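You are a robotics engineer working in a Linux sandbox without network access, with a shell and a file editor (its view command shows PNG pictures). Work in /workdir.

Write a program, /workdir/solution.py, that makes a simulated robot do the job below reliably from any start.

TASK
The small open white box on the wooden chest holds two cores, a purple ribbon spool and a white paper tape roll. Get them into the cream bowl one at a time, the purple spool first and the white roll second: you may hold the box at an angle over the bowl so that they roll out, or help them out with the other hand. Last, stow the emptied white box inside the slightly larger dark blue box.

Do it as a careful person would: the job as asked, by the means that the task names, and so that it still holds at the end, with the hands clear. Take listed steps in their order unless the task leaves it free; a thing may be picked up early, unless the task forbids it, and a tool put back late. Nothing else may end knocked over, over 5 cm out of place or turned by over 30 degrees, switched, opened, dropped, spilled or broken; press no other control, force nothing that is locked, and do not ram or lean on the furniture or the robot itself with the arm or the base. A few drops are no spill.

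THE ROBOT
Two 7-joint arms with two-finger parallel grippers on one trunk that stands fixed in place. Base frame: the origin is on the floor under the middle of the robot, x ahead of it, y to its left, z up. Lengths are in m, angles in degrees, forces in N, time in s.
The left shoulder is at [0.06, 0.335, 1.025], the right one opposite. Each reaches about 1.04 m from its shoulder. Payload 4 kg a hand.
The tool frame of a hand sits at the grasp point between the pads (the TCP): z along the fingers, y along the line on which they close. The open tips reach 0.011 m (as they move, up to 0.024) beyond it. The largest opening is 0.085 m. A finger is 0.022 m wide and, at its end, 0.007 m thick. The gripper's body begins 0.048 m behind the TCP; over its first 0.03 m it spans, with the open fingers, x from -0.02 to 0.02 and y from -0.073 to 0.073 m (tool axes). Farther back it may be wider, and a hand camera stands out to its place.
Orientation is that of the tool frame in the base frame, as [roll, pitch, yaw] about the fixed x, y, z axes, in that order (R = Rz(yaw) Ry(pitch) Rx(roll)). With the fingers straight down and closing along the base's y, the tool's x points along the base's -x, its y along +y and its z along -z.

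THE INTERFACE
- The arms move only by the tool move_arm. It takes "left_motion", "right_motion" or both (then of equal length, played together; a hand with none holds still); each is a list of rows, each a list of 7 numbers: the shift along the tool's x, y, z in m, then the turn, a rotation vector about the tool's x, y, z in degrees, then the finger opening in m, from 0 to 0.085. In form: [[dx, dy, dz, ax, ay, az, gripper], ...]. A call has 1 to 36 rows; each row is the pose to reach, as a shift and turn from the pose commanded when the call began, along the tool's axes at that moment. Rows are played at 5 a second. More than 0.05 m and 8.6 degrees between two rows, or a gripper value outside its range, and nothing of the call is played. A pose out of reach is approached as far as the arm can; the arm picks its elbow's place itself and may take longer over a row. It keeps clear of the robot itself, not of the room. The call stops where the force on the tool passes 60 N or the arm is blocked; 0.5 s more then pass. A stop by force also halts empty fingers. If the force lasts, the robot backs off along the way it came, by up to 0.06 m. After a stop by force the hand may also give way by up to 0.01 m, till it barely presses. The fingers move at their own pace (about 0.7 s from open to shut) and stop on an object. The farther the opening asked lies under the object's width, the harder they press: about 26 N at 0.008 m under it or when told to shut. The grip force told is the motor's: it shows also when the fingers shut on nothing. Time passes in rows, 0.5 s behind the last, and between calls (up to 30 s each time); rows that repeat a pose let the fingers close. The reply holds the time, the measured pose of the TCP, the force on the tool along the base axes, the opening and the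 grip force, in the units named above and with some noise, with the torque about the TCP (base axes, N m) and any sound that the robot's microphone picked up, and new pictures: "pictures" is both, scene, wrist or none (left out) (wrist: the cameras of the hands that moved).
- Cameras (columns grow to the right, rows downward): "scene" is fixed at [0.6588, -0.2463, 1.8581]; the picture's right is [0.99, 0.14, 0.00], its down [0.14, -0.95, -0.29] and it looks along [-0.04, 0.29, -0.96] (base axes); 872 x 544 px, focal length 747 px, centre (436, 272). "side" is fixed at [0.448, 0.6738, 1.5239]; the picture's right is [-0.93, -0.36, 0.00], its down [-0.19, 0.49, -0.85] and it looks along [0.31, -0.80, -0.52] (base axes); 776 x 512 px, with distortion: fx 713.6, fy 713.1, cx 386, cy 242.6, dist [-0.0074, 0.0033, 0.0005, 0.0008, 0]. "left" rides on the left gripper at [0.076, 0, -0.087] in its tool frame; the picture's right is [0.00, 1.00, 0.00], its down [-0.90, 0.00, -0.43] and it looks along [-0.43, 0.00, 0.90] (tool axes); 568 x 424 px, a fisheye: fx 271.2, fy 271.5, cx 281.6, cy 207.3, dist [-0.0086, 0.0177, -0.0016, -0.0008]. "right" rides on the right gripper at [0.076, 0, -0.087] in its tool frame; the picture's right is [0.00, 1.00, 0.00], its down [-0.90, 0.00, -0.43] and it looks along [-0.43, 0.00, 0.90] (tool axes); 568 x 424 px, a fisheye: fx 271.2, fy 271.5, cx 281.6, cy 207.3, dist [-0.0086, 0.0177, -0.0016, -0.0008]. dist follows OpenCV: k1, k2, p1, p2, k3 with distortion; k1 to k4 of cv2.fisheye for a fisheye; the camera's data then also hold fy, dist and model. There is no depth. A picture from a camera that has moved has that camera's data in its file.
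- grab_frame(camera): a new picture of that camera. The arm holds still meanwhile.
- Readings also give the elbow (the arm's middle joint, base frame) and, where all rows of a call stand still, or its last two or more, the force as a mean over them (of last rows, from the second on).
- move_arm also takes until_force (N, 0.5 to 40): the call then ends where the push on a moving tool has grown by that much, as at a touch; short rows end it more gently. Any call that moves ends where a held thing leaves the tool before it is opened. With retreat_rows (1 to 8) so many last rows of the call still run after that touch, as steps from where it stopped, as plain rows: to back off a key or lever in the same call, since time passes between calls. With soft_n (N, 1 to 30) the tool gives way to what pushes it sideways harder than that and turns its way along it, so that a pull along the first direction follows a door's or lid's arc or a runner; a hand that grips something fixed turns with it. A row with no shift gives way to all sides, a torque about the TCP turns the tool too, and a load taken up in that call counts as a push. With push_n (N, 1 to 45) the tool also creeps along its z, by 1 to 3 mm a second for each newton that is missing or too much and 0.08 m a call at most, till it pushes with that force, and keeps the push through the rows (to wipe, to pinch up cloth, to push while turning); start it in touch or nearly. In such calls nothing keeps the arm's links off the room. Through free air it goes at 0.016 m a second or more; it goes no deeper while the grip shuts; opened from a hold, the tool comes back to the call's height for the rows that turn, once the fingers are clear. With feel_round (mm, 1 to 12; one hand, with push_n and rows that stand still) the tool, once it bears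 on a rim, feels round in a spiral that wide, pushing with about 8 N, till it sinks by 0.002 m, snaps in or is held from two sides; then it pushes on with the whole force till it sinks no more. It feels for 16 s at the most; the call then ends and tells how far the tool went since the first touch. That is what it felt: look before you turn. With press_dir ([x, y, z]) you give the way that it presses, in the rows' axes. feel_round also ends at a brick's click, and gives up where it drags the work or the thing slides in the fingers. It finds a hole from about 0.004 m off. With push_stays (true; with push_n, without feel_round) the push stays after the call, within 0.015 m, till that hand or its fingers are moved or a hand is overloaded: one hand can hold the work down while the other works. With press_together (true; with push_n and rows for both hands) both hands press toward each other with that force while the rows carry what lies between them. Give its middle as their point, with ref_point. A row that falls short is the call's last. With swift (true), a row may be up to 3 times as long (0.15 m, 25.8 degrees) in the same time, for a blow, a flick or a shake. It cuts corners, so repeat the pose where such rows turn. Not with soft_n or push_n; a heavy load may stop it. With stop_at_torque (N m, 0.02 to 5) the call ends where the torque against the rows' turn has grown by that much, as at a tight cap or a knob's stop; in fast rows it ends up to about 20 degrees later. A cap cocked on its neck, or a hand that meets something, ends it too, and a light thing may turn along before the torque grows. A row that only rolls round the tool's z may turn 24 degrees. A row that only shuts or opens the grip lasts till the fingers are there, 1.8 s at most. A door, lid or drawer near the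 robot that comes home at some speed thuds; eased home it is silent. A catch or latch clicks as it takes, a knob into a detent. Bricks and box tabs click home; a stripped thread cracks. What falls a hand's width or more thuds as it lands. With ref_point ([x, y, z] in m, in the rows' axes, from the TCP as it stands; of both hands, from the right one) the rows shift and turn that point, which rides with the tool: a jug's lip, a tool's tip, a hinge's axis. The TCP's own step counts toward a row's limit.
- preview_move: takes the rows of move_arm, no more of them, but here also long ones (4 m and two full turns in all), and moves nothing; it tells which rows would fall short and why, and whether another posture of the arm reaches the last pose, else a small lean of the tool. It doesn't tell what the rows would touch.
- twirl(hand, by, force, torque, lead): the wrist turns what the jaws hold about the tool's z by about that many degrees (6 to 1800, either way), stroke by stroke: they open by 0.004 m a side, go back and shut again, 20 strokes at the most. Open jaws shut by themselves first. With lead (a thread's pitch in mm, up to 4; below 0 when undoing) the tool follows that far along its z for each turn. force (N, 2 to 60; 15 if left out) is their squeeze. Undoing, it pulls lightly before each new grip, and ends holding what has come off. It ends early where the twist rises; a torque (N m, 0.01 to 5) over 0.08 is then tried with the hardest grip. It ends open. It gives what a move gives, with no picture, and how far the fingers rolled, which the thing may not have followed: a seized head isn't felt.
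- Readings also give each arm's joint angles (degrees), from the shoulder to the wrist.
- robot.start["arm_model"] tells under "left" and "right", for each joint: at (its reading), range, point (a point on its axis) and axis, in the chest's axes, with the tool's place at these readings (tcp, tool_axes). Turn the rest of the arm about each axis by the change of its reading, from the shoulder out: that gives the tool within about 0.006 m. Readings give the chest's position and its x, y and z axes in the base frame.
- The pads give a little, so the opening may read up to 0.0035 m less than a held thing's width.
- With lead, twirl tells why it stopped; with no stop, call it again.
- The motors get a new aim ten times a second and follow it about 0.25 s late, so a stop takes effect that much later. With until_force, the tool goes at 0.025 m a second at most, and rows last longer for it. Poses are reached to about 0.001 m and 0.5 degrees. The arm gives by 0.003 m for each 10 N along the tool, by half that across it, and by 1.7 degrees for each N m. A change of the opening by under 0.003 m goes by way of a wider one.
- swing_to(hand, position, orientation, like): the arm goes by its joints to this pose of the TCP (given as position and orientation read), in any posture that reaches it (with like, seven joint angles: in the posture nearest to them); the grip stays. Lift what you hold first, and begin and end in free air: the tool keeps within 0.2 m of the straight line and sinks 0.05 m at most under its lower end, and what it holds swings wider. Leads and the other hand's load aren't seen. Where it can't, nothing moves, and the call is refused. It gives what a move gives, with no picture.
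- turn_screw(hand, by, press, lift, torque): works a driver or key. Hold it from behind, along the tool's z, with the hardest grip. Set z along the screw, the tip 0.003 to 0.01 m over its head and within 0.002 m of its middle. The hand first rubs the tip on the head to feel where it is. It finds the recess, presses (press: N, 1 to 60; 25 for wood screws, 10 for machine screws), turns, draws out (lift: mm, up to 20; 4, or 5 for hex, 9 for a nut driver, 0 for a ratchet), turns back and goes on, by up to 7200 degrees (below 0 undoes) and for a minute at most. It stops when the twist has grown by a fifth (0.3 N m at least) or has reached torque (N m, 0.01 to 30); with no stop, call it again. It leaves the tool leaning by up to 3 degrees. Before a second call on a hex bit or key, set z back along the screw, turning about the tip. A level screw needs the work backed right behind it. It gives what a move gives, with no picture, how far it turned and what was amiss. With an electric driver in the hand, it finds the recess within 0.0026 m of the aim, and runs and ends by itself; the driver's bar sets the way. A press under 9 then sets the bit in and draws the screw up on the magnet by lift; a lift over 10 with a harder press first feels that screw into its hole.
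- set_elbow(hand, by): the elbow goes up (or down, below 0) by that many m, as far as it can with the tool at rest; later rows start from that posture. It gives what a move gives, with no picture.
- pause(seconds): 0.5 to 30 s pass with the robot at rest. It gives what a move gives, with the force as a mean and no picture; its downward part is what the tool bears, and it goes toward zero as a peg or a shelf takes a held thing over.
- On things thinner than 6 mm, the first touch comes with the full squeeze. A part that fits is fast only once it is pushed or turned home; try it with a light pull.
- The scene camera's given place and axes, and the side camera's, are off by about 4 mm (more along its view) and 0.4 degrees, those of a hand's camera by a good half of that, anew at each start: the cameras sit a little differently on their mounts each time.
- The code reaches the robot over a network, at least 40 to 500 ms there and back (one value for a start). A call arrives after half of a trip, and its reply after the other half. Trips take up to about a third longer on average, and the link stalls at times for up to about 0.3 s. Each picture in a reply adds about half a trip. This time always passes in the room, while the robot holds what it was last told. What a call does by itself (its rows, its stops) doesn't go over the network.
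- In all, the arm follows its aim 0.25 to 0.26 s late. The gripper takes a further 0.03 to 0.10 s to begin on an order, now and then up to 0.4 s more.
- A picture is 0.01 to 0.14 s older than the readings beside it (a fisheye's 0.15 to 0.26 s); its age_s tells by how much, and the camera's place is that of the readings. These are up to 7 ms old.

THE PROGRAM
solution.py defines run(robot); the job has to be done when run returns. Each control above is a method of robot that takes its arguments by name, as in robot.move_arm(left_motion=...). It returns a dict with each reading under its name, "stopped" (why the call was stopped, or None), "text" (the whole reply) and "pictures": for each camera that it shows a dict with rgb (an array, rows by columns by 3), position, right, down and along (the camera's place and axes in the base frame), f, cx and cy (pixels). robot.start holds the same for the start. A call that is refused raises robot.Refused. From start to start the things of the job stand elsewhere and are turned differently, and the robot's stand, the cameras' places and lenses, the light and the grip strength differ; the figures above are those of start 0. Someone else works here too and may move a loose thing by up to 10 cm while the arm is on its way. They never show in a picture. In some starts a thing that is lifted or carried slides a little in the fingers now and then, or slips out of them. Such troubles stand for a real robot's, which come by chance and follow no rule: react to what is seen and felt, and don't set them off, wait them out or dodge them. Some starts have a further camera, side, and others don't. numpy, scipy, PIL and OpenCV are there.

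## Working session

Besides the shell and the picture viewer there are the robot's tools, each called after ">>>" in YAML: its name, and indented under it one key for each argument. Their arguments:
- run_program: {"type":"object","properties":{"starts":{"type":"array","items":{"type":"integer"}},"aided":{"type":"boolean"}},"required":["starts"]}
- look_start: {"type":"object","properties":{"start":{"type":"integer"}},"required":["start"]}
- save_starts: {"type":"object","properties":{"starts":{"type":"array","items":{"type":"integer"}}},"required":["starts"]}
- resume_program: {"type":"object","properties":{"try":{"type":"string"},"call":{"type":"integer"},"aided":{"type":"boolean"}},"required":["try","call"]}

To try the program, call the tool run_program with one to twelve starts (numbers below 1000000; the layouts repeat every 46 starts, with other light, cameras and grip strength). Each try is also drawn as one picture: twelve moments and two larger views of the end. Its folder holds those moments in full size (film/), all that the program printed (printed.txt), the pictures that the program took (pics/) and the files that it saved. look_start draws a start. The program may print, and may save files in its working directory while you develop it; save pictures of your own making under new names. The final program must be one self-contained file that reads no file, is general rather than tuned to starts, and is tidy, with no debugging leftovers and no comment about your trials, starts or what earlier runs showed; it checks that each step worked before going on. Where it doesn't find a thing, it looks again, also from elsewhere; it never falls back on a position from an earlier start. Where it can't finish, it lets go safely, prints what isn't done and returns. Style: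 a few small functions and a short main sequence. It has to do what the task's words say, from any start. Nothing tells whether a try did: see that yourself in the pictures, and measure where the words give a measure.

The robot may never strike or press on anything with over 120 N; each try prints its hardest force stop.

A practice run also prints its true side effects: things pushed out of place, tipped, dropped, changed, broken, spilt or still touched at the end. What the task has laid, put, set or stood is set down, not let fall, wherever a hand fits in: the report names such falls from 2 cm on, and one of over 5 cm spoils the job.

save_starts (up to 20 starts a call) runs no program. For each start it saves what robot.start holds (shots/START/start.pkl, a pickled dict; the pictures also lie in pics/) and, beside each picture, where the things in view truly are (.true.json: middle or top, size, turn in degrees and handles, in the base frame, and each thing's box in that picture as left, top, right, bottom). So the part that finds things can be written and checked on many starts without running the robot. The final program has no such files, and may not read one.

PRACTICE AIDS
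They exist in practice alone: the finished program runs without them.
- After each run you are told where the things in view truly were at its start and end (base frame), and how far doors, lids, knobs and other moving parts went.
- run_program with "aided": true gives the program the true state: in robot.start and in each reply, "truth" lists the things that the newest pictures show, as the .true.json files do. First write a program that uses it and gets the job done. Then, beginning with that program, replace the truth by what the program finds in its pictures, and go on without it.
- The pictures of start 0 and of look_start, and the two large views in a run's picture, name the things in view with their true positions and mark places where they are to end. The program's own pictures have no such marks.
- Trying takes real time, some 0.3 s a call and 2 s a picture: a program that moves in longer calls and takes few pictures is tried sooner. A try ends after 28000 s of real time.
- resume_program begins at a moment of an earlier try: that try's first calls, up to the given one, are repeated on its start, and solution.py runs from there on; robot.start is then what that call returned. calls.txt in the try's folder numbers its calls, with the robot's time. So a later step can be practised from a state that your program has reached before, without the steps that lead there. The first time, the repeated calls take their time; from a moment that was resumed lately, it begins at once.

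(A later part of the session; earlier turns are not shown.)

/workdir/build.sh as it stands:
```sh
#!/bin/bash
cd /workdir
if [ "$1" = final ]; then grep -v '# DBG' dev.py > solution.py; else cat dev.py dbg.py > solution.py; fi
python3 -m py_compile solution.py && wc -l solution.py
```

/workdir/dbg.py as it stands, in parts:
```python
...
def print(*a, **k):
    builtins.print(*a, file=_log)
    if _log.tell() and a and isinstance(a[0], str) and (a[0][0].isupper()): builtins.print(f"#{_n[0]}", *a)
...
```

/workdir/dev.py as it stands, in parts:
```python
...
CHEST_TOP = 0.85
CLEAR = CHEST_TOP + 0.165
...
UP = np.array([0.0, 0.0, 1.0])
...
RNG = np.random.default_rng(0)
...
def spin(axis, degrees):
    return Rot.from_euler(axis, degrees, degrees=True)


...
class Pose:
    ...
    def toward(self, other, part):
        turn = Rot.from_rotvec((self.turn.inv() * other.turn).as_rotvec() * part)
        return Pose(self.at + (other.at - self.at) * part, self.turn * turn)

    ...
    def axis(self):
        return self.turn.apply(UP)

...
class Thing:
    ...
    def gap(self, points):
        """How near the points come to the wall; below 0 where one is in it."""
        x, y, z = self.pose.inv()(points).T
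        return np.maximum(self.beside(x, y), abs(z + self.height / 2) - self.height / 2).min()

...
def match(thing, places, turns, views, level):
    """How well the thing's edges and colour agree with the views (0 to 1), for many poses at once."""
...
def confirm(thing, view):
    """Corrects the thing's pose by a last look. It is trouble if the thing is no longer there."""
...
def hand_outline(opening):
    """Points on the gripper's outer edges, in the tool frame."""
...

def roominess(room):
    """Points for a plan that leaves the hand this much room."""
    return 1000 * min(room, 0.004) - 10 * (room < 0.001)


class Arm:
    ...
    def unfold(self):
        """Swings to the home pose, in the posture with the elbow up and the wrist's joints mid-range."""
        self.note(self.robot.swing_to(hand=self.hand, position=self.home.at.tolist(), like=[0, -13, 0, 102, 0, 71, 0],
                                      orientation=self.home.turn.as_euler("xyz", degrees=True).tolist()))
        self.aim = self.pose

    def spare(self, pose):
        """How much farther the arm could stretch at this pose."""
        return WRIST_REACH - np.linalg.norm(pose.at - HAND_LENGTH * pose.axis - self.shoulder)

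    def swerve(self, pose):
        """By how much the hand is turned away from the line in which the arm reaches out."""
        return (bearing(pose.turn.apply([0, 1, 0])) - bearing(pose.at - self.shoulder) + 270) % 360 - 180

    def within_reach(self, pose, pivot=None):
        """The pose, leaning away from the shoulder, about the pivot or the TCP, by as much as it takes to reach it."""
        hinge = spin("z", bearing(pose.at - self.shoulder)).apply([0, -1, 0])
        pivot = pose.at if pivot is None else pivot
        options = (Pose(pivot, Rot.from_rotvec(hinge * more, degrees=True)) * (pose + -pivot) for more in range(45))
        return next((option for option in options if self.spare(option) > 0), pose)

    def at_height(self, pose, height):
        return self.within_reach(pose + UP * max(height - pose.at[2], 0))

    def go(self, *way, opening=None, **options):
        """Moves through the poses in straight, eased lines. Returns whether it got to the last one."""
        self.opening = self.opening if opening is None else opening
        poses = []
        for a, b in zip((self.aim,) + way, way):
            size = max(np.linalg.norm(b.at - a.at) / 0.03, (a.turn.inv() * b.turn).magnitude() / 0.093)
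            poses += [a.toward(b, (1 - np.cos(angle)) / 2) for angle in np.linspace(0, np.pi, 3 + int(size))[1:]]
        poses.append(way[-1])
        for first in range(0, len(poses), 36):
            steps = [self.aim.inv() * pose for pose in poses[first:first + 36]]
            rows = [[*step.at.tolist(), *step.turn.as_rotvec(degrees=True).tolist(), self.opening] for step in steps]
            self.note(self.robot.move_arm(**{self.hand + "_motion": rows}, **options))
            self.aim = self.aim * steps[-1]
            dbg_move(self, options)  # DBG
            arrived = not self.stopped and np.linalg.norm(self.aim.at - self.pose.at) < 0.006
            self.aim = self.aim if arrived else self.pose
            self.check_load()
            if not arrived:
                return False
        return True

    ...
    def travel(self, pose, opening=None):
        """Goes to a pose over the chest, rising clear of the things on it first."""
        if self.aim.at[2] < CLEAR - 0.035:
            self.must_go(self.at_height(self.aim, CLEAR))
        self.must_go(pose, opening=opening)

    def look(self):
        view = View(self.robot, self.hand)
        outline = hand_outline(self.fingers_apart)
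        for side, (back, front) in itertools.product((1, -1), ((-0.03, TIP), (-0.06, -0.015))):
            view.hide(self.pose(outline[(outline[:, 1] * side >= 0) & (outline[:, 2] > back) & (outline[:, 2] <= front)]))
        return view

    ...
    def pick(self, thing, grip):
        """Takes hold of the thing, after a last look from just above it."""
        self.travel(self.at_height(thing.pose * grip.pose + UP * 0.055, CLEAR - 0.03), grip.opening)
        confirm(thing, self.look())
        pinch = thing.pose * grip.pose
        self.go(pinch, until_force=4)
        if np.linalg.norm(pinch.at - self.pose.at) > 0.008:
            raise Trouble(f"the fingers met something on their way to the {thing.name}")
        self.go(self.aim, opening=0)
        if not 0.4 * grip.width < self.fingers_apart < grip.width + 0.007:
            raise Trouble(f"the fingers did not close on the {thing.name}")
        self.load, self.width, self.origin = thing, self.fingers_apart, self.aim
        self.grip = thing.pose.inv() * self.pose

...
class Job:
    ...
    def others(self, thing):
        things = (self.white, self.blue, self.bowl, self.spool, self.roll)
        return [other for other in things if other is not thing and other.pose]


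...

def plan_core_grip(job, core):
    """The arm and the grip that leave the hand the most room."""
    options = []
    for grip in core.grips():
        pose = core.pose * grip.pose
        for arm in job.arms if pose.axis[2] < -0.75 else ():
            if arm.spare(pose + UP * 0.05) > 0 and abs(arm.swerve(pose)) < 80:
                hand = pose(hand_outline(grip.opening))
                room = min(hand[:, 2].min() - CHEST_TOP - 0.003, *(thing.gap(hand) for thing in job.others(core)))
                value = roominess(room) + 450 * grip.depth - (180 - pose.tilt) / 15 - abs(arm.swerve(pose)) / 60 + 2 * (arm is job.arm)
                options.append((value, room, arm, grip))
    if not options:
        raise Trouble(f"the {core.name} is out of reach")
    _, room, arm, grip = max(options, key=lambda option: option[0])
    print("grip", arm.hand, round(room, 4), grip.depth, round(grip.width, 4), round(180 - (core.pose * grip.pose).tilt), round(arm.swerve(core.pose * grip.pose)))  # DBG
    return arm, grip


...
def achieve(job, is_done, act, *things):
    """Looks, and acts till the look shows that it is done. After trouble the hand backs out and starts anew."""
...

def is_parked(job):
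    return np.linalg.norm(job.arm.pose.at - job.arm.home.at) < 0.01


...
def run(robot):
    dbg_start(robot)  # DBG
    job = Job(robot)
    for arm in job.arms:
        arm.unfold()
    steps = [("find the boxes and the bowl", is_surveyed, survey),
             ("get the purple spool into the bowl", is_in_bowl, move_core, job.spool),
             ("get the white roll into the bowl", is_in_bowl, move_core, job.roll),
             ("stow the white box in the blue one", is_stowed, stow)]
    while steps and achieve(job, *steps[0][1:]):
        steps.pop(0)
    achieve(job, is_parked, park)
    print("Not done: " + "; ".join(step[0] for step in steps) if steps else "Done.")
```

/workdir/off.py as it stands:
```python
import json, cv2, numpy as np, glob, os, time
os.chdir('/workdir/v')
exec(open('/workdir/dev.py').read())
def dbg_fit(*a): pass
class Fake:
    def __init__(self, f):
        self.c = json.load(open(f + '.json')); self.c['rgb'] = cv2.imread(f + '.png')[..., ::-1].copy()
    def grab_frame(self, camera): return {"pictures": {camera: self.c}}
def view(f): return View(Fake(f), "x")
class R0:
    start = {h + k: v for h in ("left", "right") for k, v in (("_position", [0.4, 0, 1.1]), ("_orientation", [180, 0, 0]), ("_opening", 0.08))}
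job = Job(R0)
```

View /workdir/v/m.png

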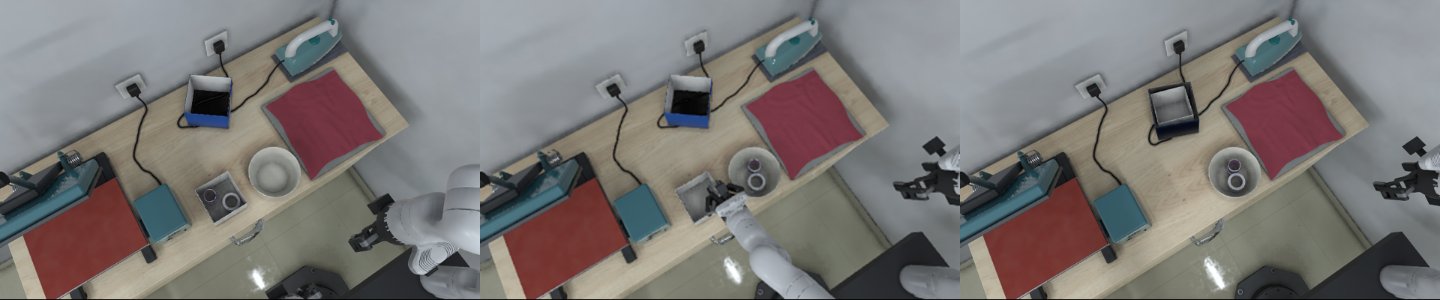

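```bash
cd /workdir; cp dev.py dev_old2.py; python3 - <<'E'
s=open('dev.py').read()
def rep(a,b,n=1):
    global s
    assert s.count(a)==n,(a,s.count(a))
    s=s.replace(a,b)
rep('''def roominess(room):''','''def hovering(pose):
    """The pose from which the fingers go into a grip, on a line halfway between their own and the vertical."""
    return pose + 0.08 * (UP - pose.axis) / (1 - pose.axis[2])


def roominess(room):''')
rep('''            self.aim = self.aim if arrived else self.pose
''','''            self.aim = self.aim.toward(self.pose, 0.3 if arrived else 1)
''')
rep('''        self.travel(self.at_height(thing.pose * grip.pose + UP * 0.055, CLEAR - 0.03), grip.opening)
        confirm(thing, self.look())
        pinch = thing.pose * grip.pose
        self.go(pinch, until_force=4)
''','''        self.travel(self.at_height(hovering(thing.pose * grip.pose), CLEAR - 0.03), grip.opening)
        confirm(thing, self.look())
        pinch = thing.pose * grip.pose
        self.go(self.within_reach(pinch.toward(hovering(pinch), 0.8)), pinch, until_force=4)
''')
rep('''            if arm.spare(pose + UP * 0.05) > 0 and abs(arm.swerve(pose)) < 80:
                hand = pose(hand_outline(grip.opening))
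                room = min(hand[:, 2].min() - CHEST_TOP - 0.003, *(thing.gap(hand) for thing in job.others(core)))
                value = roominess(room) + 450 * grip.depth - (180 - pose.tilt) / 15 - abs(arm.swerve(pose)) / 60 + 2 * (arm is job.arm)
                options.append((value, room, arm, grip))
''','''            if arm.spare(pose + UP * 0.05) > 0 and abs(arm.swerve(pose)) < 80:
                room = room_for_hand(job.others(core), pose, grip.opening)
                awkward = (180 - pose.tilt) / 15 + abs(arm.swerve(pose)) / 60 + 2 * (arm is not job.arm)
                options.append((roominess(room) + 450 * grip.depth - awkward + RNG.uniform(0, 0.3), room, arm, grip))
''')
rep('''def plan_core_grip(job, core):''','''def room_for_hand(things, pose, opening):
    """How near the hand comes to the chest and these things; its tips, which could land on a rim, need more room."""
    outline = hand_outline(opening)
    tips = np.concatenate([pose.toward(hovering(pose), part)(outline[outline[:, 2] > 0.014]) for part in (0, 0.3, 0.6)])
    hand = pose(outline)
    return min(hand[:, 2].min() - CHEST_TOP - 0.003, *(min(t.gap(hand), t.gap(tips) - 0.004) for t in things))


def plan_core_grip(job, core):''')
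rep('''def is_parked(job):
    return np.linalg.norm(job.arm.pose.at - job.arm.home.at) < 0.01
''','''def are_arms_home(job):
    return all(np.linalg.norm(arm.pose.at - arm.home.at) < 0.01 for arm in job.arms)


def unfold_arms(job):
    for arm in job.arms:
        arm.unfold()
''')
rep('''    for arm in job.arms:
        arm.unfold()
    steps = [("find''','''    steps = [("unfold the arms", are_arms_home, unfold_arms),
             ("find''')
rep("achieve(job, is_parked, park)","achieve(job, are_arms_home, park)\n    dbg_end(robot)  # DBG")
open('dev.py','w').write(s)
d=open('dbg.py').read()
d+='''def dbg_end(robot):
    for k in range(2):
        robot.pause(seconds=4); robot.grab_frame(camera="scene")
'''
open('dbg.py','w').write(d)
E
python3 t5.py
```

```text
grip left 0.0013 0.026 0.0068 18 38
0.5605132579803467 [0.71877622 0.05923033 0.9018743 ]
0.01297760009765625 [ 0.02022523 -0.0146949  -0.04063454] 6.9999999999999725 1.2455735953206215
grip left 0.001 0.022 0.0122 0 25
0.8257341384887695 [0.668      0.05020062 0.892     ]
0.013545513153076172 [-0.0258883   0.01880947 -0.03677321] 24.99999999999999 -29.068543615193278
stow ('right', 1, 55, np.float64(0.020000000000000004), 0.032, array([-0.003 ,  0.0039,  0.002 ]), 31)
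0.7901711463928223
grip left 0.0013 0.026 0.0068 18 31
0.6621203422546387 [0.66877622 0.15923033 0.9018743 ]
0.012162446975708008 [ 0.02022523 -0.0146949  -0.04063454] 6.9999999999999725 1.2455735953206215
grip left 0.001 0.022 0.0122 0 18
0.8145146369934082 [0.618      0.15020062 0.892     ]
0.013077497482299805 [-0.0258883   0.01880947 -0.03677321] 24.99999999999999 -29.068543615193278
stow ('right', 1, 55, np.float64(0.020000000000000004), 0.032, array([-0.003 ,  0.0039,  0.002 ]), 40)
0.8072669506072998
```

```bash
cd /workdir; cat > t11.py <<'E'
exec(open('/workdir/off.py').read())
job.bowl.pose = Pose([0.70,-0.13,0.926]); job.blue.pose=Pose([0.95,0,0.965], spin("z",30))
for wx, wy in ((0.69,0.05),(0.64,0.15),(0.64,0.05)):
    job.white.pose = Pose([wx, wy, 0.937])
    job.spool.pose = Pose([wx+.027, wy+.027, 0.906]); job.roll.pose = Pose([wx-.022, wy-.022, 0.891])
    for core in (job.spool, job.roll):
        arm, grip = plan_core_grip(job, core); p = core.pose*grip.pose
        o = hand_outline(grip.opening)
        for t in job.others(core):
            g = np.array([t.gap(p(q[None])) for q in o]); i = g.argmin()
            tips = [t.gap(p.toward(hovering(p), k)(o[o[:,2]>0.014])) for k in (0,.3,.6)]
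            if g[i] < 0.02: print('   ', t.name, round(g[i],4), np.round(o[i],3), np.round(p(o[i]),3), np.round(tips,4))
        job.spool.pose = Pose([0.72,-0.13,0.906])
E
python3 t11.py
```

```text
grip left 0.0013 0.026 0.0068 18 38
    white box 0.0013 [ 0.014 -0.047 -0.034] [0.709 0.105 0.938] [0.006  0.0097 0.0134]
    white roll 0.0164 [-0.011  0.025 -0.009] [0.712 0.032 0.907] [0.0234 0.0196 0.0336]
grip left 0.001 0.022 0.0122 0 25
    white box 0.001 [ 0.014 -0.055 -0.046] [0.682 0.105 0.938] [0.023 0.023 0.023]
grip left 0.0013 0.026 0.0068 18 31
    white box 0.0013 [ 0.014 -0.047 -0.034] [0.659 0.205 0.938] [0.006  0.0097 0.0134]
    white roll 0.0164 [-0.011  0.025 -0.009] [0.662 0.132 0.907] [0.0234 0.0196 0.0336]
grip left 0.001 0.022 0.0122 0 18
    white box 0.001 [ 0.014 -0.055 -0.046] [0.632 0.205 0.938] [0.023 0.023 0.023]
grip left 0.0013 0.026 0.0068 18 39
    white box 0.0013 [ 0.014 -0.047 -0.034] [0.659 0.105 0.938] [0.006  0.0097 0.0134]
    white roll 0.0164 [-0.011  0.025 -0.009] [0.662 0.032 0.907] [0.0234 0.0196 0.0336]
grip left 0.001 0.022 0.0122 0 -18
    white box 0.001 [ 0.014  0.055 -0.046] [ 0.605 -0.005  0.938] [0.0235 0.0235 0.0235]
```

```bash
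cd /workdir; ./build.sh; cat > summ.py <<'E'
import sys,re,glob,numpy as np
for d in sorted(sum([glob.glob(f'/workdir/runs/{a}_*') for a in sys.argv[1:]],[]), key=lambda d:(d.split('_start')[0],int(d.split('start')[-1]))):
    L=open(d+'/log.txt').read().split('\n')
    def tr(name): return [(int(m[1]),np.array(eval(m[2])),float(m[3]),float(m[4])) for l in L for m in [re.match(r'\s+truth#(\d+) '+name+r' (\[.*\]) (\S+) (\S+)',l)] if m]
    b=tr('small blue gift box'); w=tr('scrap bowl')
    f=lambda b:f"{1000*np.linalg.norm((b[-1][1]-b[0][1])[:2]):.0f}mm/{(b[-1][2]-b[0][2]+180)%360-180:.0f}°" if b else '-'
    t=[l for l in L if l.startswith('mv#')][-1].split()[1]
    within=[l[7:] for l in L if l.startswith('within')]
    print(d.split('/')[-1],t,'blue',f(b),f"last#{b[-1][0]}" if b else '','bowl',f(w).split('/')[0],'tries',sum(l.startswith('short') for l in L),within[-1] if within else '',[l[:90] for l in L if l[:1].isupper()])
E
```

```text
789 solution.py
```

>>> run_program:
  starts: [15,16,17,18,19,20,21,23,24,25,26,27]
  aided: true

```text
start 15: the program ran to its end; ended at 218 s after 81 calls; force stops 0; side effects: none; picture: runs/015_start15/film.png
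truly, at the start (base frame, m): purple ribbon spool middle [0.667, 0.127, 0.88], turned 180.0 degrees; scrap bowl middle [0.64, -0.09, 0.888], turned 180.0 degrees; white tape roll middle [0.618, 0.078, 0.872], turned 180.0 degrees; small white gift box middle [0.64, 0.1, 0.894], turned 180.0 degrees; small blue gift box middle [0.848, 0.048, 0.907], turned -173.0 degrees; heat press power key middle [0.618, 0.3, 0.88], slid to -0.0 (shut 0.0, open 0.002)
truly, at the end (base frame, m): purple ribbon spool middle [0.66, -0.107, 0.88], turned -130.0 degrees; scrap bowl middle [0.64, -0.09, 0.888], turned 180.0 degrees; white tape roll middle [0.618, -0.077, 0.872], turned 141.0 degrees; small white gift box middle [0.84, 0.056, 0.902], turned -171.0 degrees; small blue gift box middle [0.846, 0.051, 0.903], turned -171.0 degrees; heat press power key middle [0.618, 0.3, 0.88], slid to -0.0 (shut 0.0, open 0.002); red wrapping cloth middle [0.705, -0.352, 0.863], its own corners [[0.544, -0.185, 0.862], [0.54, -0.49, 0.866], [0.846, -0.507, 0.864], [0.852, -0.202, 0.863]], 100% lying open; felted pressing board middle [0.703, -0.35, 0.856], turned -90.0 degrees
truly, parts that move: heat press power key slides from 0 (shut) to 2 (open) mm: -0 at the start, -0 to -0 on the way, -0 at the end; top paper chest drawer slides from 0 (shut) to 453 (open) mm: 0 at the start, 0 to 0 on the way, 0 at the end; heat press lid turns from 0 (shut) to 55 (open) degrees: 54.9 at the start, 54.9 to 54.9 on the way, 54.9 at the end; second paper chest drawer slides from 0 (shut) to 453 (open) mm: 0 at the start, 0 to 0 on the way, 0 at the end
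#81 Done.

start 16: the program ran to its end; ended at 328 s after 121 calls; force stops 0; side effects: none; picture: runs/015_start16/film.png
truly, at the start (base frame, m): purple ribbon spool middle [0.717, 0.177, 0.88], turned 180.0 degrees; scrap bowl middle [0.69, -0.04, 0.888], turned -180.0 degrees; white tape roll middle [0.668, 0.128, 0.872], turned 180.0 degrees; small white gift box middle [0.69, 0.15, 0.894], turned 180.0 degrees; small blue gift box middle [0.892, 0.09, 0.908], turned 98.0 degrees; heat press power key middle [0.667, 0.35, 0.88], slid to -0.0 (shut 0.0, open 0.002)
truly, at the end (base frame, m): purple ribbon spool middle [0.715, -0.058, 0.88], turned 125.0 degrees; scrap bowl middle [0.69, -0.04, 0.888], turned 180.0 degrees; white tape roll middle [0.666, -0.041, 0.872], turned 161.0 degrees; small white gift box middle [0.892, 0.084, 0.901], turned -171.0 degrees; small blue gift box middle [0.897, 0.092, 0.903], turned 98.0 degrees; heat press power key middle [0.667, 0.35, 0.88], slid to -0.0 (shut 0.0, open 0.002)
truly, parts that move: heat press power key slides from 0 (shut) to 2 (open) mm: -0 at the start, -0 to -0 on the way, -0 at the end; top paper chest drawer slides from 0 (shut) to 453 (open) mm: 0 at the start, 0 to 0 on the way, 0 at the end; heat press lid turns from 0 (shut) to 55 (open) degrees: 54.9 at the start, 54.9 to 54.9 on the way, 54.9 at the end; second paper chest drawer slides from 0 (shut) to 453 (open) mm: 0 at the start, 0 to 0 on the way, 0 at the end
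#79 Trouble: the white box does not go into the blue one
#121 Done.

start 17: the program ran to its end; ended at 199 s after 81 calls; force stops 0; side effects: none; picture: runs/015_start17/film.png
truly, at the start (base frame, m): purple ribbon spool middle [0.667, 0.177, 0.88], turned 180.0 degrees; scrap bowl middle [0.659, -0.029, 0.888], turned -10.0 degrees; white tape roll middle [0.618, 0.128, 0.872], turned 180.0 degrees; small white gift box middle [0.64, 0.15, 0.894], turned 180.0 degrees; small blue gift box middle [0.903, 0.009, 0.922], turned -31.0 degrees; heat press power key middle [0.617, 0.35, 0.88], slid to -0.0 (shut 0.0, open 0.002); red wrapping cloth middle [0.705, -0.302, 0.863], its own corners [[0.544, -0.135, 0.862], [0.54, -0.439, 0.866], [0.847, -0.456, 0.864], [0.852, -0.152, 0.863]], 100% lying open; felted pressing board middle [0.703, -0.3, 0.856], turned -90.0 degrees
truly, at the end (base frame, m): purple ribbon spool middle [0.677, -0.045, 0.88], turned -122.0 degrees; scrap bowl middle [0.657, -0.028, 0.888], turned -10.0 degrees; white tape roll middle [0.635, -0.017, 0.872], turned 116.0 degrees; small white gift box middle [0.9, 0.014, 0.923], turned 151.0 degrees; small blue gift box middle [0.903, 0.009, 0.921], turned -26.0 degrees; heat press power key middle [0.617, 0.35, 0.88], slid to -0.0 (shut 0.0, open 0.002); red wrapping cloth middle [0.705, -0.302, 0.863], its own corners [[0.544, -0.135, 0.862], [0.54, -0.439, 0.866], [0.847, -0.456, 0.864], [0.852, -0.152, 0.863]], 100% lying open; felted pressing board middle [0.703, -0.3, 0.856], turned -90.0 degrees
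truly, parts that move: heat press power key slides from 0 (shut) to 2 (open) mm: -0 at the start, -0 to -0 on the way, -0 at the end; top paper chest drawer slides from 0 (shut) to 453 (open) mm: 0 at the start, 0 to 0 on the way, 0 at the end; heat press lid turns from 0 (shut) to 55 (open) degrees: 54.9 at the start, 54.9 to 54.9 on the way, 54.9 at the end; second paper chest drawer slides from 0 (shut) to 453 (open) mm: 0 at the start, 0 to 0 on the way, 0 at the end; iron heat dial turns from 0 (shut) to 270 (open) degrees: 0 at the start, 0 to 0 on the way, 0 at the end
#81 Done.

start 18: the program ran to its end; ended at 210 s after 81 calls; force stops 0; side effects: none; picture: runs/015_start18/film.png
truly, at the start (base frame, m): purple ribbon spool middle [0.667, 0.177, 0.88], turned 180.0 degrees; scrap bowl middle [0.64, -0.04, 0.888], turned 180.0 degrees; white tape roll middle [0.618, 0.128, 0.872], turned 180.0 degrees; small white gift box middle [0.64, 0.15, 0.894], turned 180.0 degrees; small blue gift box middle [0.886, 0.029, 0.91], turned -13.0 degrees; heat press power key middle [0.618, 0.35, 0.88], slid to -0.0 (shut 0.0, open 0.002)
truly, at the end (base frame, m): purple ribbon spool middle [0.661, -0.058, 0.88], turned 130.0 degrees; scrap bowl middle [0.638, -0.038, 0.888], turned 180.0 degrees; white tape roll middle [0.618, -0.023, 0.872], turned 112.0 degrees; small white gift box middle [0.891, 0.028, 0.908], turned 171.0 degrees; small blue gift box middle [0.894, 0.03, 0.906], turned -11.0 degrees; heat press power key middle [0.618, 0.35, 0.88], slid to -0.0 (shut 0.0, open 0.002); red wrapping cloth middle [0.705, -0.302, 0.863], its own corners [[0.544, -0.135, 0.862], [0.54, -0.44, 0.866], [0.846, -0.457, 0.864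], [0.852, -0.152, 0.863]], 100% lying open; felted pressing board middle [0.703, -0.3, 0.856], turned -90.0 degrees
truly, parts that move: heat press power key slides from 0 (shut) to 2 (open) mm: -0 at the start, -0 to -0 on the way, -0 at the end; top paper chest drawer slides from 0 (shut) to 453 (open) mm: 0 at the start, 0 to 0 on the way, 0 at the end; heat press lid turns from 0 (shut) to 55 (open) degrees: 54.9 at the start, 54.9 to 54.9 on the way, 54.9 at the end; second paper chest drawer slides from 0 (shut) to 453 (open) mm: 0 at the start, 0 to 0 on the way, 0 at the end
#81 Done.

start 19: the program ran to its end; ended at 224 s after 81 calls; force stops 0; side effects: none; picture: runs/015_start19/film.png
truly, at the start (base frame, m): purple ribbon spool middle [0.667, 0.127, 0.88], turned 180.0 degrees; scrap bowl middle [0.64, -0.09, 0.888], turned 180.0 degrees; white tape roll middle [0.618, 0.078, 0.872], turned 180.0 degrees; small white gift box middle [0.64, 0.1, 0.894], turned 180.0 degrees; small blue gift box middle [0.861, -0.025, 0.907], turned -6.0 degrees; heat press power key middle [0.618, 0.3, 0.88], slid to -0.0 (shut 0.0, open 0.002)
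truly, at the end (base frame, m): purple ribbon spool middle [0.66, -0.108, 0.88], turned -131.0 degrees; scrap bowl middle [0.64, -0.09, 0.888], turned 180.0 degrees; white tape roll middle [0.619, -0.076, 0.872], turned 160.0 degrees; small white gift box middle [0.848, -0.026, 0.914], turned 169.0 degrees; small blue gift box middle [0.858, -0.028, 0.912], turned -11.0 degrees; heat press power key middle [0.618, 0.3, 0.88], slid to -0.0 (shut 0.0, open 0.002); red wrapping cloth middle [0.705, -0.352, 0.863], its own corners [[0.544, -0.185, 0.862], [0.54, -0.49, 0.866], [0.846, -0.507, 0.864], [0.852, -0.202, 0.863]], 100% lying open; felted pressing board middle [0.703, -0.35, 0.856], turned -90.0 degrees
truly, parts that move: heat press power key slides from 0 (shut) to 2 (open) mm: -0 at the start, -0 to -0 on the way, -0 at the end; top paper chest drawer slides from 0 (shut) to 453 (open) mm: 0 at the start, 0 to 0 on the way, 0 at the end; heat press lid turns from 0 (shut) to 55 (open) degrees: 54.9 at the start, 54.9 to 54.9 on the way, 54.9 at the end; second paper chest drawer slides from 0 (shut) to 453 (open) mm: 0 at the start, 0 to 0 on the way, 0 at the end
#81 Done.

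start 20: the program ran to its end; ended at 237 s after 82 calls; force stops 0; side effects: none; picture: runs/015_start20/film.png
truly, at the start (base frame, m): purple ribbon spool middle [0.667, 0.077, 0.88], turned 180.0 degrees; scrap bowl middle [0.658, -0.132, 0.888], turned -89.0 degrees; white tape roll middle [0.618, 0.028, 0.872], turned 180.0 degrees; small white gift box middle [0.64, 0.05, 0.894], turned 180.0 degrees; small blue gift box middle [0.916, -0.05, 0.907], turned -139.0 degrees; heat press power key middle [0.618, 0.25, 0.88], slid to -0.0 (shut 0.0, open 0.002)
truly, at the end (base frame, m): purple ribbon spool middle [0.681, -0.147, 0.88], turned -126.0 degrees; scrap bowl middle [0.658, -0.132, 0.888], turned -89.0 degrees; white tape roll middle [0.634, -0.126, 0.872], turned -172.0 degrees; small white gift box middle [0.934, -0.056, 0.91], turned -145.0 degrees; small blue gift box middle [0.927, -0.057, 0.906], turned -146.0 degrees; heat press power key middle [0.618, 0.25, 0.88], slid to -0.0 (shut 0.0, open 0.002); red wrapping cloth middle [0.705, -0.402, 0.863], its own corners [[0.544, -0.235, 0.862], [0.54, -0.54, 0.866], [0.846, -0.557, 0.864], [0.852, -0.252, 0.863]], 100% lying open; felted pressing board middle [0.703, -0.4, 0.856], turned -90.0 degrees
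truly, parts that move: heat press power key slides from 0 (shut) to 2 (open) mm: -0 at the start, -0 to -0 on the way, -0 at the end; top paper chest drawer slides from 0 (shut) to 453 (open) mm: 0 at the start, 0 to 0 on the way, 0 at the end; heat press lid turns from 0 (shut) to 55 (open) degrees: 54.9 at the start, 54.9 to 54.9 on the way, 54.9 at the end; second paper chest drawer slides from 0 (shut) to 453 (open) mm: 0 at the start, 0 to 0 on the way, 0 at the end; iron heat dial turns from 0 (shut) to 270 (open) degrees: 0 at the start, 0 to 0 on the way, 0 at the end
#82 Done.

start 21: the program ran to its end; ended at 224 s after 82 calls; force stops 0; side effects: none; picture: runs/015_start21/film.png
truly, at the start (base frame, m): purple ribbon spool middle [0.667, 0.077, 0.88], turned 180.0 degrees; scrap bowl middle [0.64, -0.14, 0.888], turned 180.0 degrees; white tape roll middle [0.618, 0.028, 0.872], turned 180.0 degrees; small white gift box middle [0.64, 0.05, 0.894], turned 180.0 degrees; small blue gift box middle [0.866, -0.112, 0.909], turned -5.0 degrees; heat press power key middle [0.618, 0.25, 0.88], slid to -0.0 (shut 0.0, open 0.002)
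truly, at the end (base frame, m): purple ribbon spool middle [0.66, -0.159, 0.88], turned -153.0 degrees; scrap bowl middle [0.64, -0.14, 0.888], turned 180.0 degrees; white tape roll middle [0.621, -0.125, 0.872], turned 156.0 degrees; small white gift box middle [0.868, -0.107, 0.902], turned 174.0 degrees; small blue gift box middle [0.871, -0.11, 0.903], turned -4.0 degrees; heat press power key middle [0.618, 0.25, 0.88], slid to -0.0 (shut 0.0, open 0.002); red wrapping cloth middle [0.705, -0.402, 0.863], its own corners [[0.544, -0.235, 0.862], [0.54, -0.54, 0.866], [0.846, -0.557, 0.864], [0.852, -0.252, 0.863]], 100% lying open; felted pressing board middle [0.703, -0.4, 0.856], turned -90.0 degrees
truly, parts that move: heat press power key slides from 0 (shut) to 2 (open) mm: -0 at the start, -0 to -0 on the way, -0 at the end; top paper chest drawer slides from 0 (shut) to 453 (open) mm: 0 at the start, 0 to 0 on the way, 0 at the end; heat press lid turns from 0 (shut) to 55 (open) degrees: 54.9 at the start, 54.9 to 54.9 on the way, 54.9 at the end; second paper chest drawer slides from 0 (shut) to 453 (open) mm: 0 at the start, 0 to 0 on the way, 0 at the end; iron heat dial turns from 0 (shut) to 270 (open) degrees: 0 at the start, 0 to 0 on the way, 0 at the end
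#82 Done.

start 23: the program ran to its end; ended at 219 s after 82 calls; force stops 0; side effects: none; picture: runs/015_start23/film.png
truly, at the start (base frame, m): purple ribbon spool middle [0.717, 0.127, 0.88], turned 180.0 degrees; scrap bowl middle [0.69, -0.09, 0.888], turned 180.0 degrees; white tape roll middle [0.668, 0.078, 0.872], turned 180.0 degrees; small white gift box middle [0.69, 0.1, 0.894], turned 180.0 degrees; small blue gift box middle [0.889, -0.05, 0.91], turned 2.0 degrees
truly, at the end (base frame, m): purple ribbon spool middle [0.712, -0.107, 0.88], turned 113.0 degrees; scrap bowl middle [0.69, -0.09, 0.888], turned 180.0 degrees; white tape roll middle [0.685, -0.064, 0.872], turned 127.0 degrees; small white gift box middle [0.886, -0.048, 0.905], turned -179.0 degrees; small blue gift box middle [0.892, -0.049, 0.907], turned 2.0 degrees; heat press power key middle [0.668, 0.3, 0.88], slid to -0.0 (shut 0.0, open 0.002)
truly, parts that move: heat press power key slides from 0 (shut) to 2 (open) mm: -0 at the start, -0 to -0 on the way, -0 at the end; top paper chest drawer slides from 0 (shut) to 453 (open) mm: 0 at the start, 0 to 0 on the way, 0 at the end; heat press lid turns from 0 (shut) to 55 (open) degrees: 54.9 at the start, 54.9 to 54.9 on the way, 54.9 at the end; second paper chest drawer slides from 0 (shut) to 453 (open) mm: 0 at the start, 0 to 0 on the way, 0 at the end; iron heat dial turns from 0 (shut) to 270 (open) degrees: 0 at the start, 0 to 0 on the way, 0 at the end
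#82 Done.

start 24: the program ran to its end; ended at 291 s after 105 calls; force stops 0; side effects: none; picture: runs/015_start24/film.png
truly, at the start (base frame, m): purple ribbon spool middle [0.667, 0.077, 0.88], turned 180.0 degrees; scrap bowl middle [0.64, -0.14, 0.888], turned 180.0 degrees; white tape roll middle [0.618, 0.028, 0.872], turned 180.0 degrees; small white gift box middle [0.64, 0.05, 0.894], turned 180.0 degrees; small blue gift box middle [0.832, -0.097, 0.908], turned -131.0 degrees; heat press power key middle [0.618, 0.25, 0.88], slid to -0.0 (shut 0.0, open 0.002)
truly, at the end (base frame, m): purple ribbon spool middle [0.66, -0.158, 0.88], turned -129.0 degrees; scrap bowl middle [0.64, -0.14, 0.888], turned 180.0 degrees; white tape roll middle [0.625, -0.122, 0.872], turned 156.0 degrees; small white gift box middle [0.832, -0.1, 0.902], turned 139.0 degrees; small blue gift box middle [0.831, -0.095, 0.904], turned -132.0 degrees; heat press power key middle [0.618, 0.25, 0.88], slid to -0.0 (shut 0.0, open 0.002); red wrapping cloth middle [0.705, -0.402, 0.863], its own corners [[0.544, -0.235, 0.862], [0.54, -0.54, 0.866], [0.846, -0.557, 0.864], [0.852, -0.252, 0.863]], 100% lying open; felted pressing board middle [0.703, -0.4, 0.856], turned -90.0 degrees
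truly, parts that move: heat press power key slides from 0 (shut) to 2 (open) mm: -0 at the start, -0 to -0 on the way, -0 at the end; top paper chest drawer slides from 0 (shut) to 453 (open) mm: 0 at the start, 0 to 0 on the way, 0 at the end; heat press lid turns from 0 (shut) to 55 (open) degrees: 54.9 at the start, 54.9 to 54.9 on the way, 54.9 at the end; second paper chest drawer slides from 0 (shut) to 453 (open) mm: 0 at the start, 0 to 0 on the way, 0 at the end; iron heat dial turns from 0 (shut) to 270 (open) degrees: 0 at the start, 0 to 0 on the way, 0 at the end
#71 Trouble: the white box slipped out of the fingers
#105 Done.

start 25: the program ran to its end; ended at 217 s after 82 calls; force stops 0; side effects: none; picture: runs/015_start25/film.png
truly, at the start (base frame, m): purple ribbon spool middle [0.667, 0.077, 0.88], turned 180.0 degrees; scrap bowl middle [0.64, -0.14, 0.888], turned -180.0 degrees; white tape roll middle [0.618, 0.028, 0.872], turned 180.0 degrees; small white gift box middle [0.64, 0.05, 0.894], turned 180.0 degrees; small blue gift box middle [0.867, -0.09, 0.91], turned -135.0 degrees; heat press power key middle [0.617, 0.25, 0.88], slid to -0.0 (shut 0.0, open 0.002)
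truly, at the end (base frame, m): purple ribbon spool middle [0.657, -0.161, 0.88], turned -151.0 degrees; scrap bowl middle [0.64, -0.14, 0.888], turned -180.0 degrees; white tape roll middle [0.634, -0.114, 0.872], turned 154.0 degrees; small white gift box middle [0.867, -0.093, 0.921], turned -135.0 degrees; small blue gift box middle [0.87, -0.091, 0.913], turned -136.0 degrees; heat press power key middle [0.617, 0.25, 0.88], slid to -0.0 (shut 0.0, open 0.002); red wrapping cloth middle [0.705, -0.402, 0.863], its own corners [[0.544, -0.235, 0.862], [0.54, -0.539, 0.866], [0.847, -0.556, 0.864], [0.852, -0.252, 0.863]], 100% lying open; felted pressing board middle [0.703, -0.4, 0.856], turned -90.0 degrees
truly, parts that move: heat press power key slides from 0 (shut) to 2 (open) mm: -0 at the start, -0 to -0 on the way, -0 at the end; top paper chest drawer slides from 0 (shut) to 453 (open) mm: 0 at the start, 0 to 0 on the way, 0 at the end; heat press lid turns from 0 (shut) to 55 (open) degrees: 54.9 at the start, 54.9 to 54.9 on the way, 54.9 at the end; second paper chest drawer slides from 0 (shut) to 453 (open) mm: 0 at the start, 0 to 0 on the way, 0 at the end; iron heat dial turns from 0 (shut) to 270 (open) degrees: 0 at the start, 0 to 0 on the way, 0 at the end
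#82 Done.

start 26: the program ran to its end; ended at 211 s after 82 calls; force stops 0; side effects: none; picture: runs/015_start26/film.png
truly, at the start (base frame, m): purple ribbon spool middle [0.667, 0.077, 0.88], turned 180.0 degrees; scrap bowl middle [0.641, -0.128, 0.888], turned 0.0 degrees; white tape roll middle [0.618, 0.028, 0.872], turned 180.0 degrees; small white gift box middle [0.64, 0.05, 0.894], turned 180.0 degrees; small blue gift box middle [0.846, -0.095, 0.918], turned -67.0 degrees; heat press power key middle [0.618, 0.25, 0.88], slid to -0.0 (shut 0.0, open 0.002)
truly, at the end (base frame, m): purple ribbon spool middle [0.66, -0.145, 0.88], turned 131.0 degrees; scrap bowl middle [0.641, -0.128, 0.888], turned 0.0 degrees; white tape roll middle [0.621, -0.112, 0.872], turned 162.0 degrees; small white gift box middle [0.836, -0.097, 0.914], turned -159.0 degrees; small blue gift box middle [0.842, -0.095, 0.916], turned -70.0 degrees; heat press power key middle [0.618, 0.25, 0.88], slid to -0.0 (shut 0.0, open 0.002); red wrapping cloth middle [0.705, -0.402, 0.863], its own corners [[0.544, -0.235, 0.862], [0.54, -0.54, 0.866], [0.846, -0.557, 0.864], [0.852, -0.252, 0.863]], 100% lying open; felted pressing board middle [0.703, -0.4, 0.856], turned -90.0 degrees
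truly, parts that move: heat press power key slides from 0 (shut) to 2 (open) mm: -0 at the start, -0 to -0 on the way, -0 at the end; top paper chest drawer slides from 0 (shut) to 453 (open) mm: 0 at the start, 0 to 0 on the way, 0 at the end; heat press lid turns from 0 (shut) to 55 (open) degrees: 54.9 at the start, 54.9 to 54.9 on the way, 54.9 at the end; second paper chest drawer slides from 0 (shut) to 453 (open) mm: 0 at the start, 0 to 0 on the way, 0 at the end; iron heat dial turns from 0 (shut) to 270 (open) degrees: 0 at the start, 0 to 0 on the way, 0 at the end
#82 Done.

start 27: the program ran to its end; ended at 234 s after 82 calls; force stops 0; side effects: none; picture: runs/015_start27/film.png
truly, at the start (base frame, m): purple ribbon spool middle [0.667, 0.127, 0.88], turned 180.0 degrees; scrap bowl middle [0.62, -0.081, 0.888], turned -84.0 degrees; white tape roll middle [0.618, 0.078, 0.872], turned 180.0 degrees; small white gift box middle [0.64, 0.1, 0.894], turned 180.0 degrees; small blue gift box middle [0.947, -0.035, 0.905], turned 40.0 degrees; heat press power key middle [0.618, 0.3, 0.88], slid to -0.0 (shut 0.0, open 0.002)
truly, at the end (base frame, m): purple ribbon spool middle [0.638, -0.095, 0.88], turned -126.0 degrees; scrap bowl middle [0.618, -0.079, 0.888], turned -84.0 degrees; white tape roll middle [0.598, -0.063, 0.872], turned 152.0 degrees; small white gift box middle [0.925, -0.023, 0.91], turned -135.0 degrees; small blue gift box middle [0.924, -0.025, 0.909], turned 49.0 degrees; heat press power key middle [0.618, 0.3, 0.88], slid to -0.0 (shut 0.0, open 0.002); red wrapping cloth middle [0.705, -0.352, 0.863], its own corners [[0.544, -0.185, 0.862], [0.54, -0.49, 0.866], [0.846, -0.507, 0.864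], [0.852, -0.202, 0.863]], 100% lying open; felted pressing board middle [0.703, -0.35, 0.856], turned -90.0 degrees
truly, parts that move: heat press power key slides from 0 (shut) to 2 (open) mm: -0 at the start, -0 to -0 on the way, -0 at the end; top paper chest drawer slides from 0 (shut) to 453 (open) mm: 0 at the start, 0 to 0 on the way, 0 at the end; heat press lid turns from 0 (shut) to 55 (open) degrees: 54.9 at the start, 54.9 to 54.9 on the way, 54.9 at the end; second paper chest drawer slides from 0 (shut) to 453 (open) mm: 0 at the start, 0 to 0 on the way, 0 at the end; iron heat dial turns from 0 (shut) to 270 (open) degrees: 0 at the start, 0 to 0 on the way, 0 at the end
#82 Done.
```

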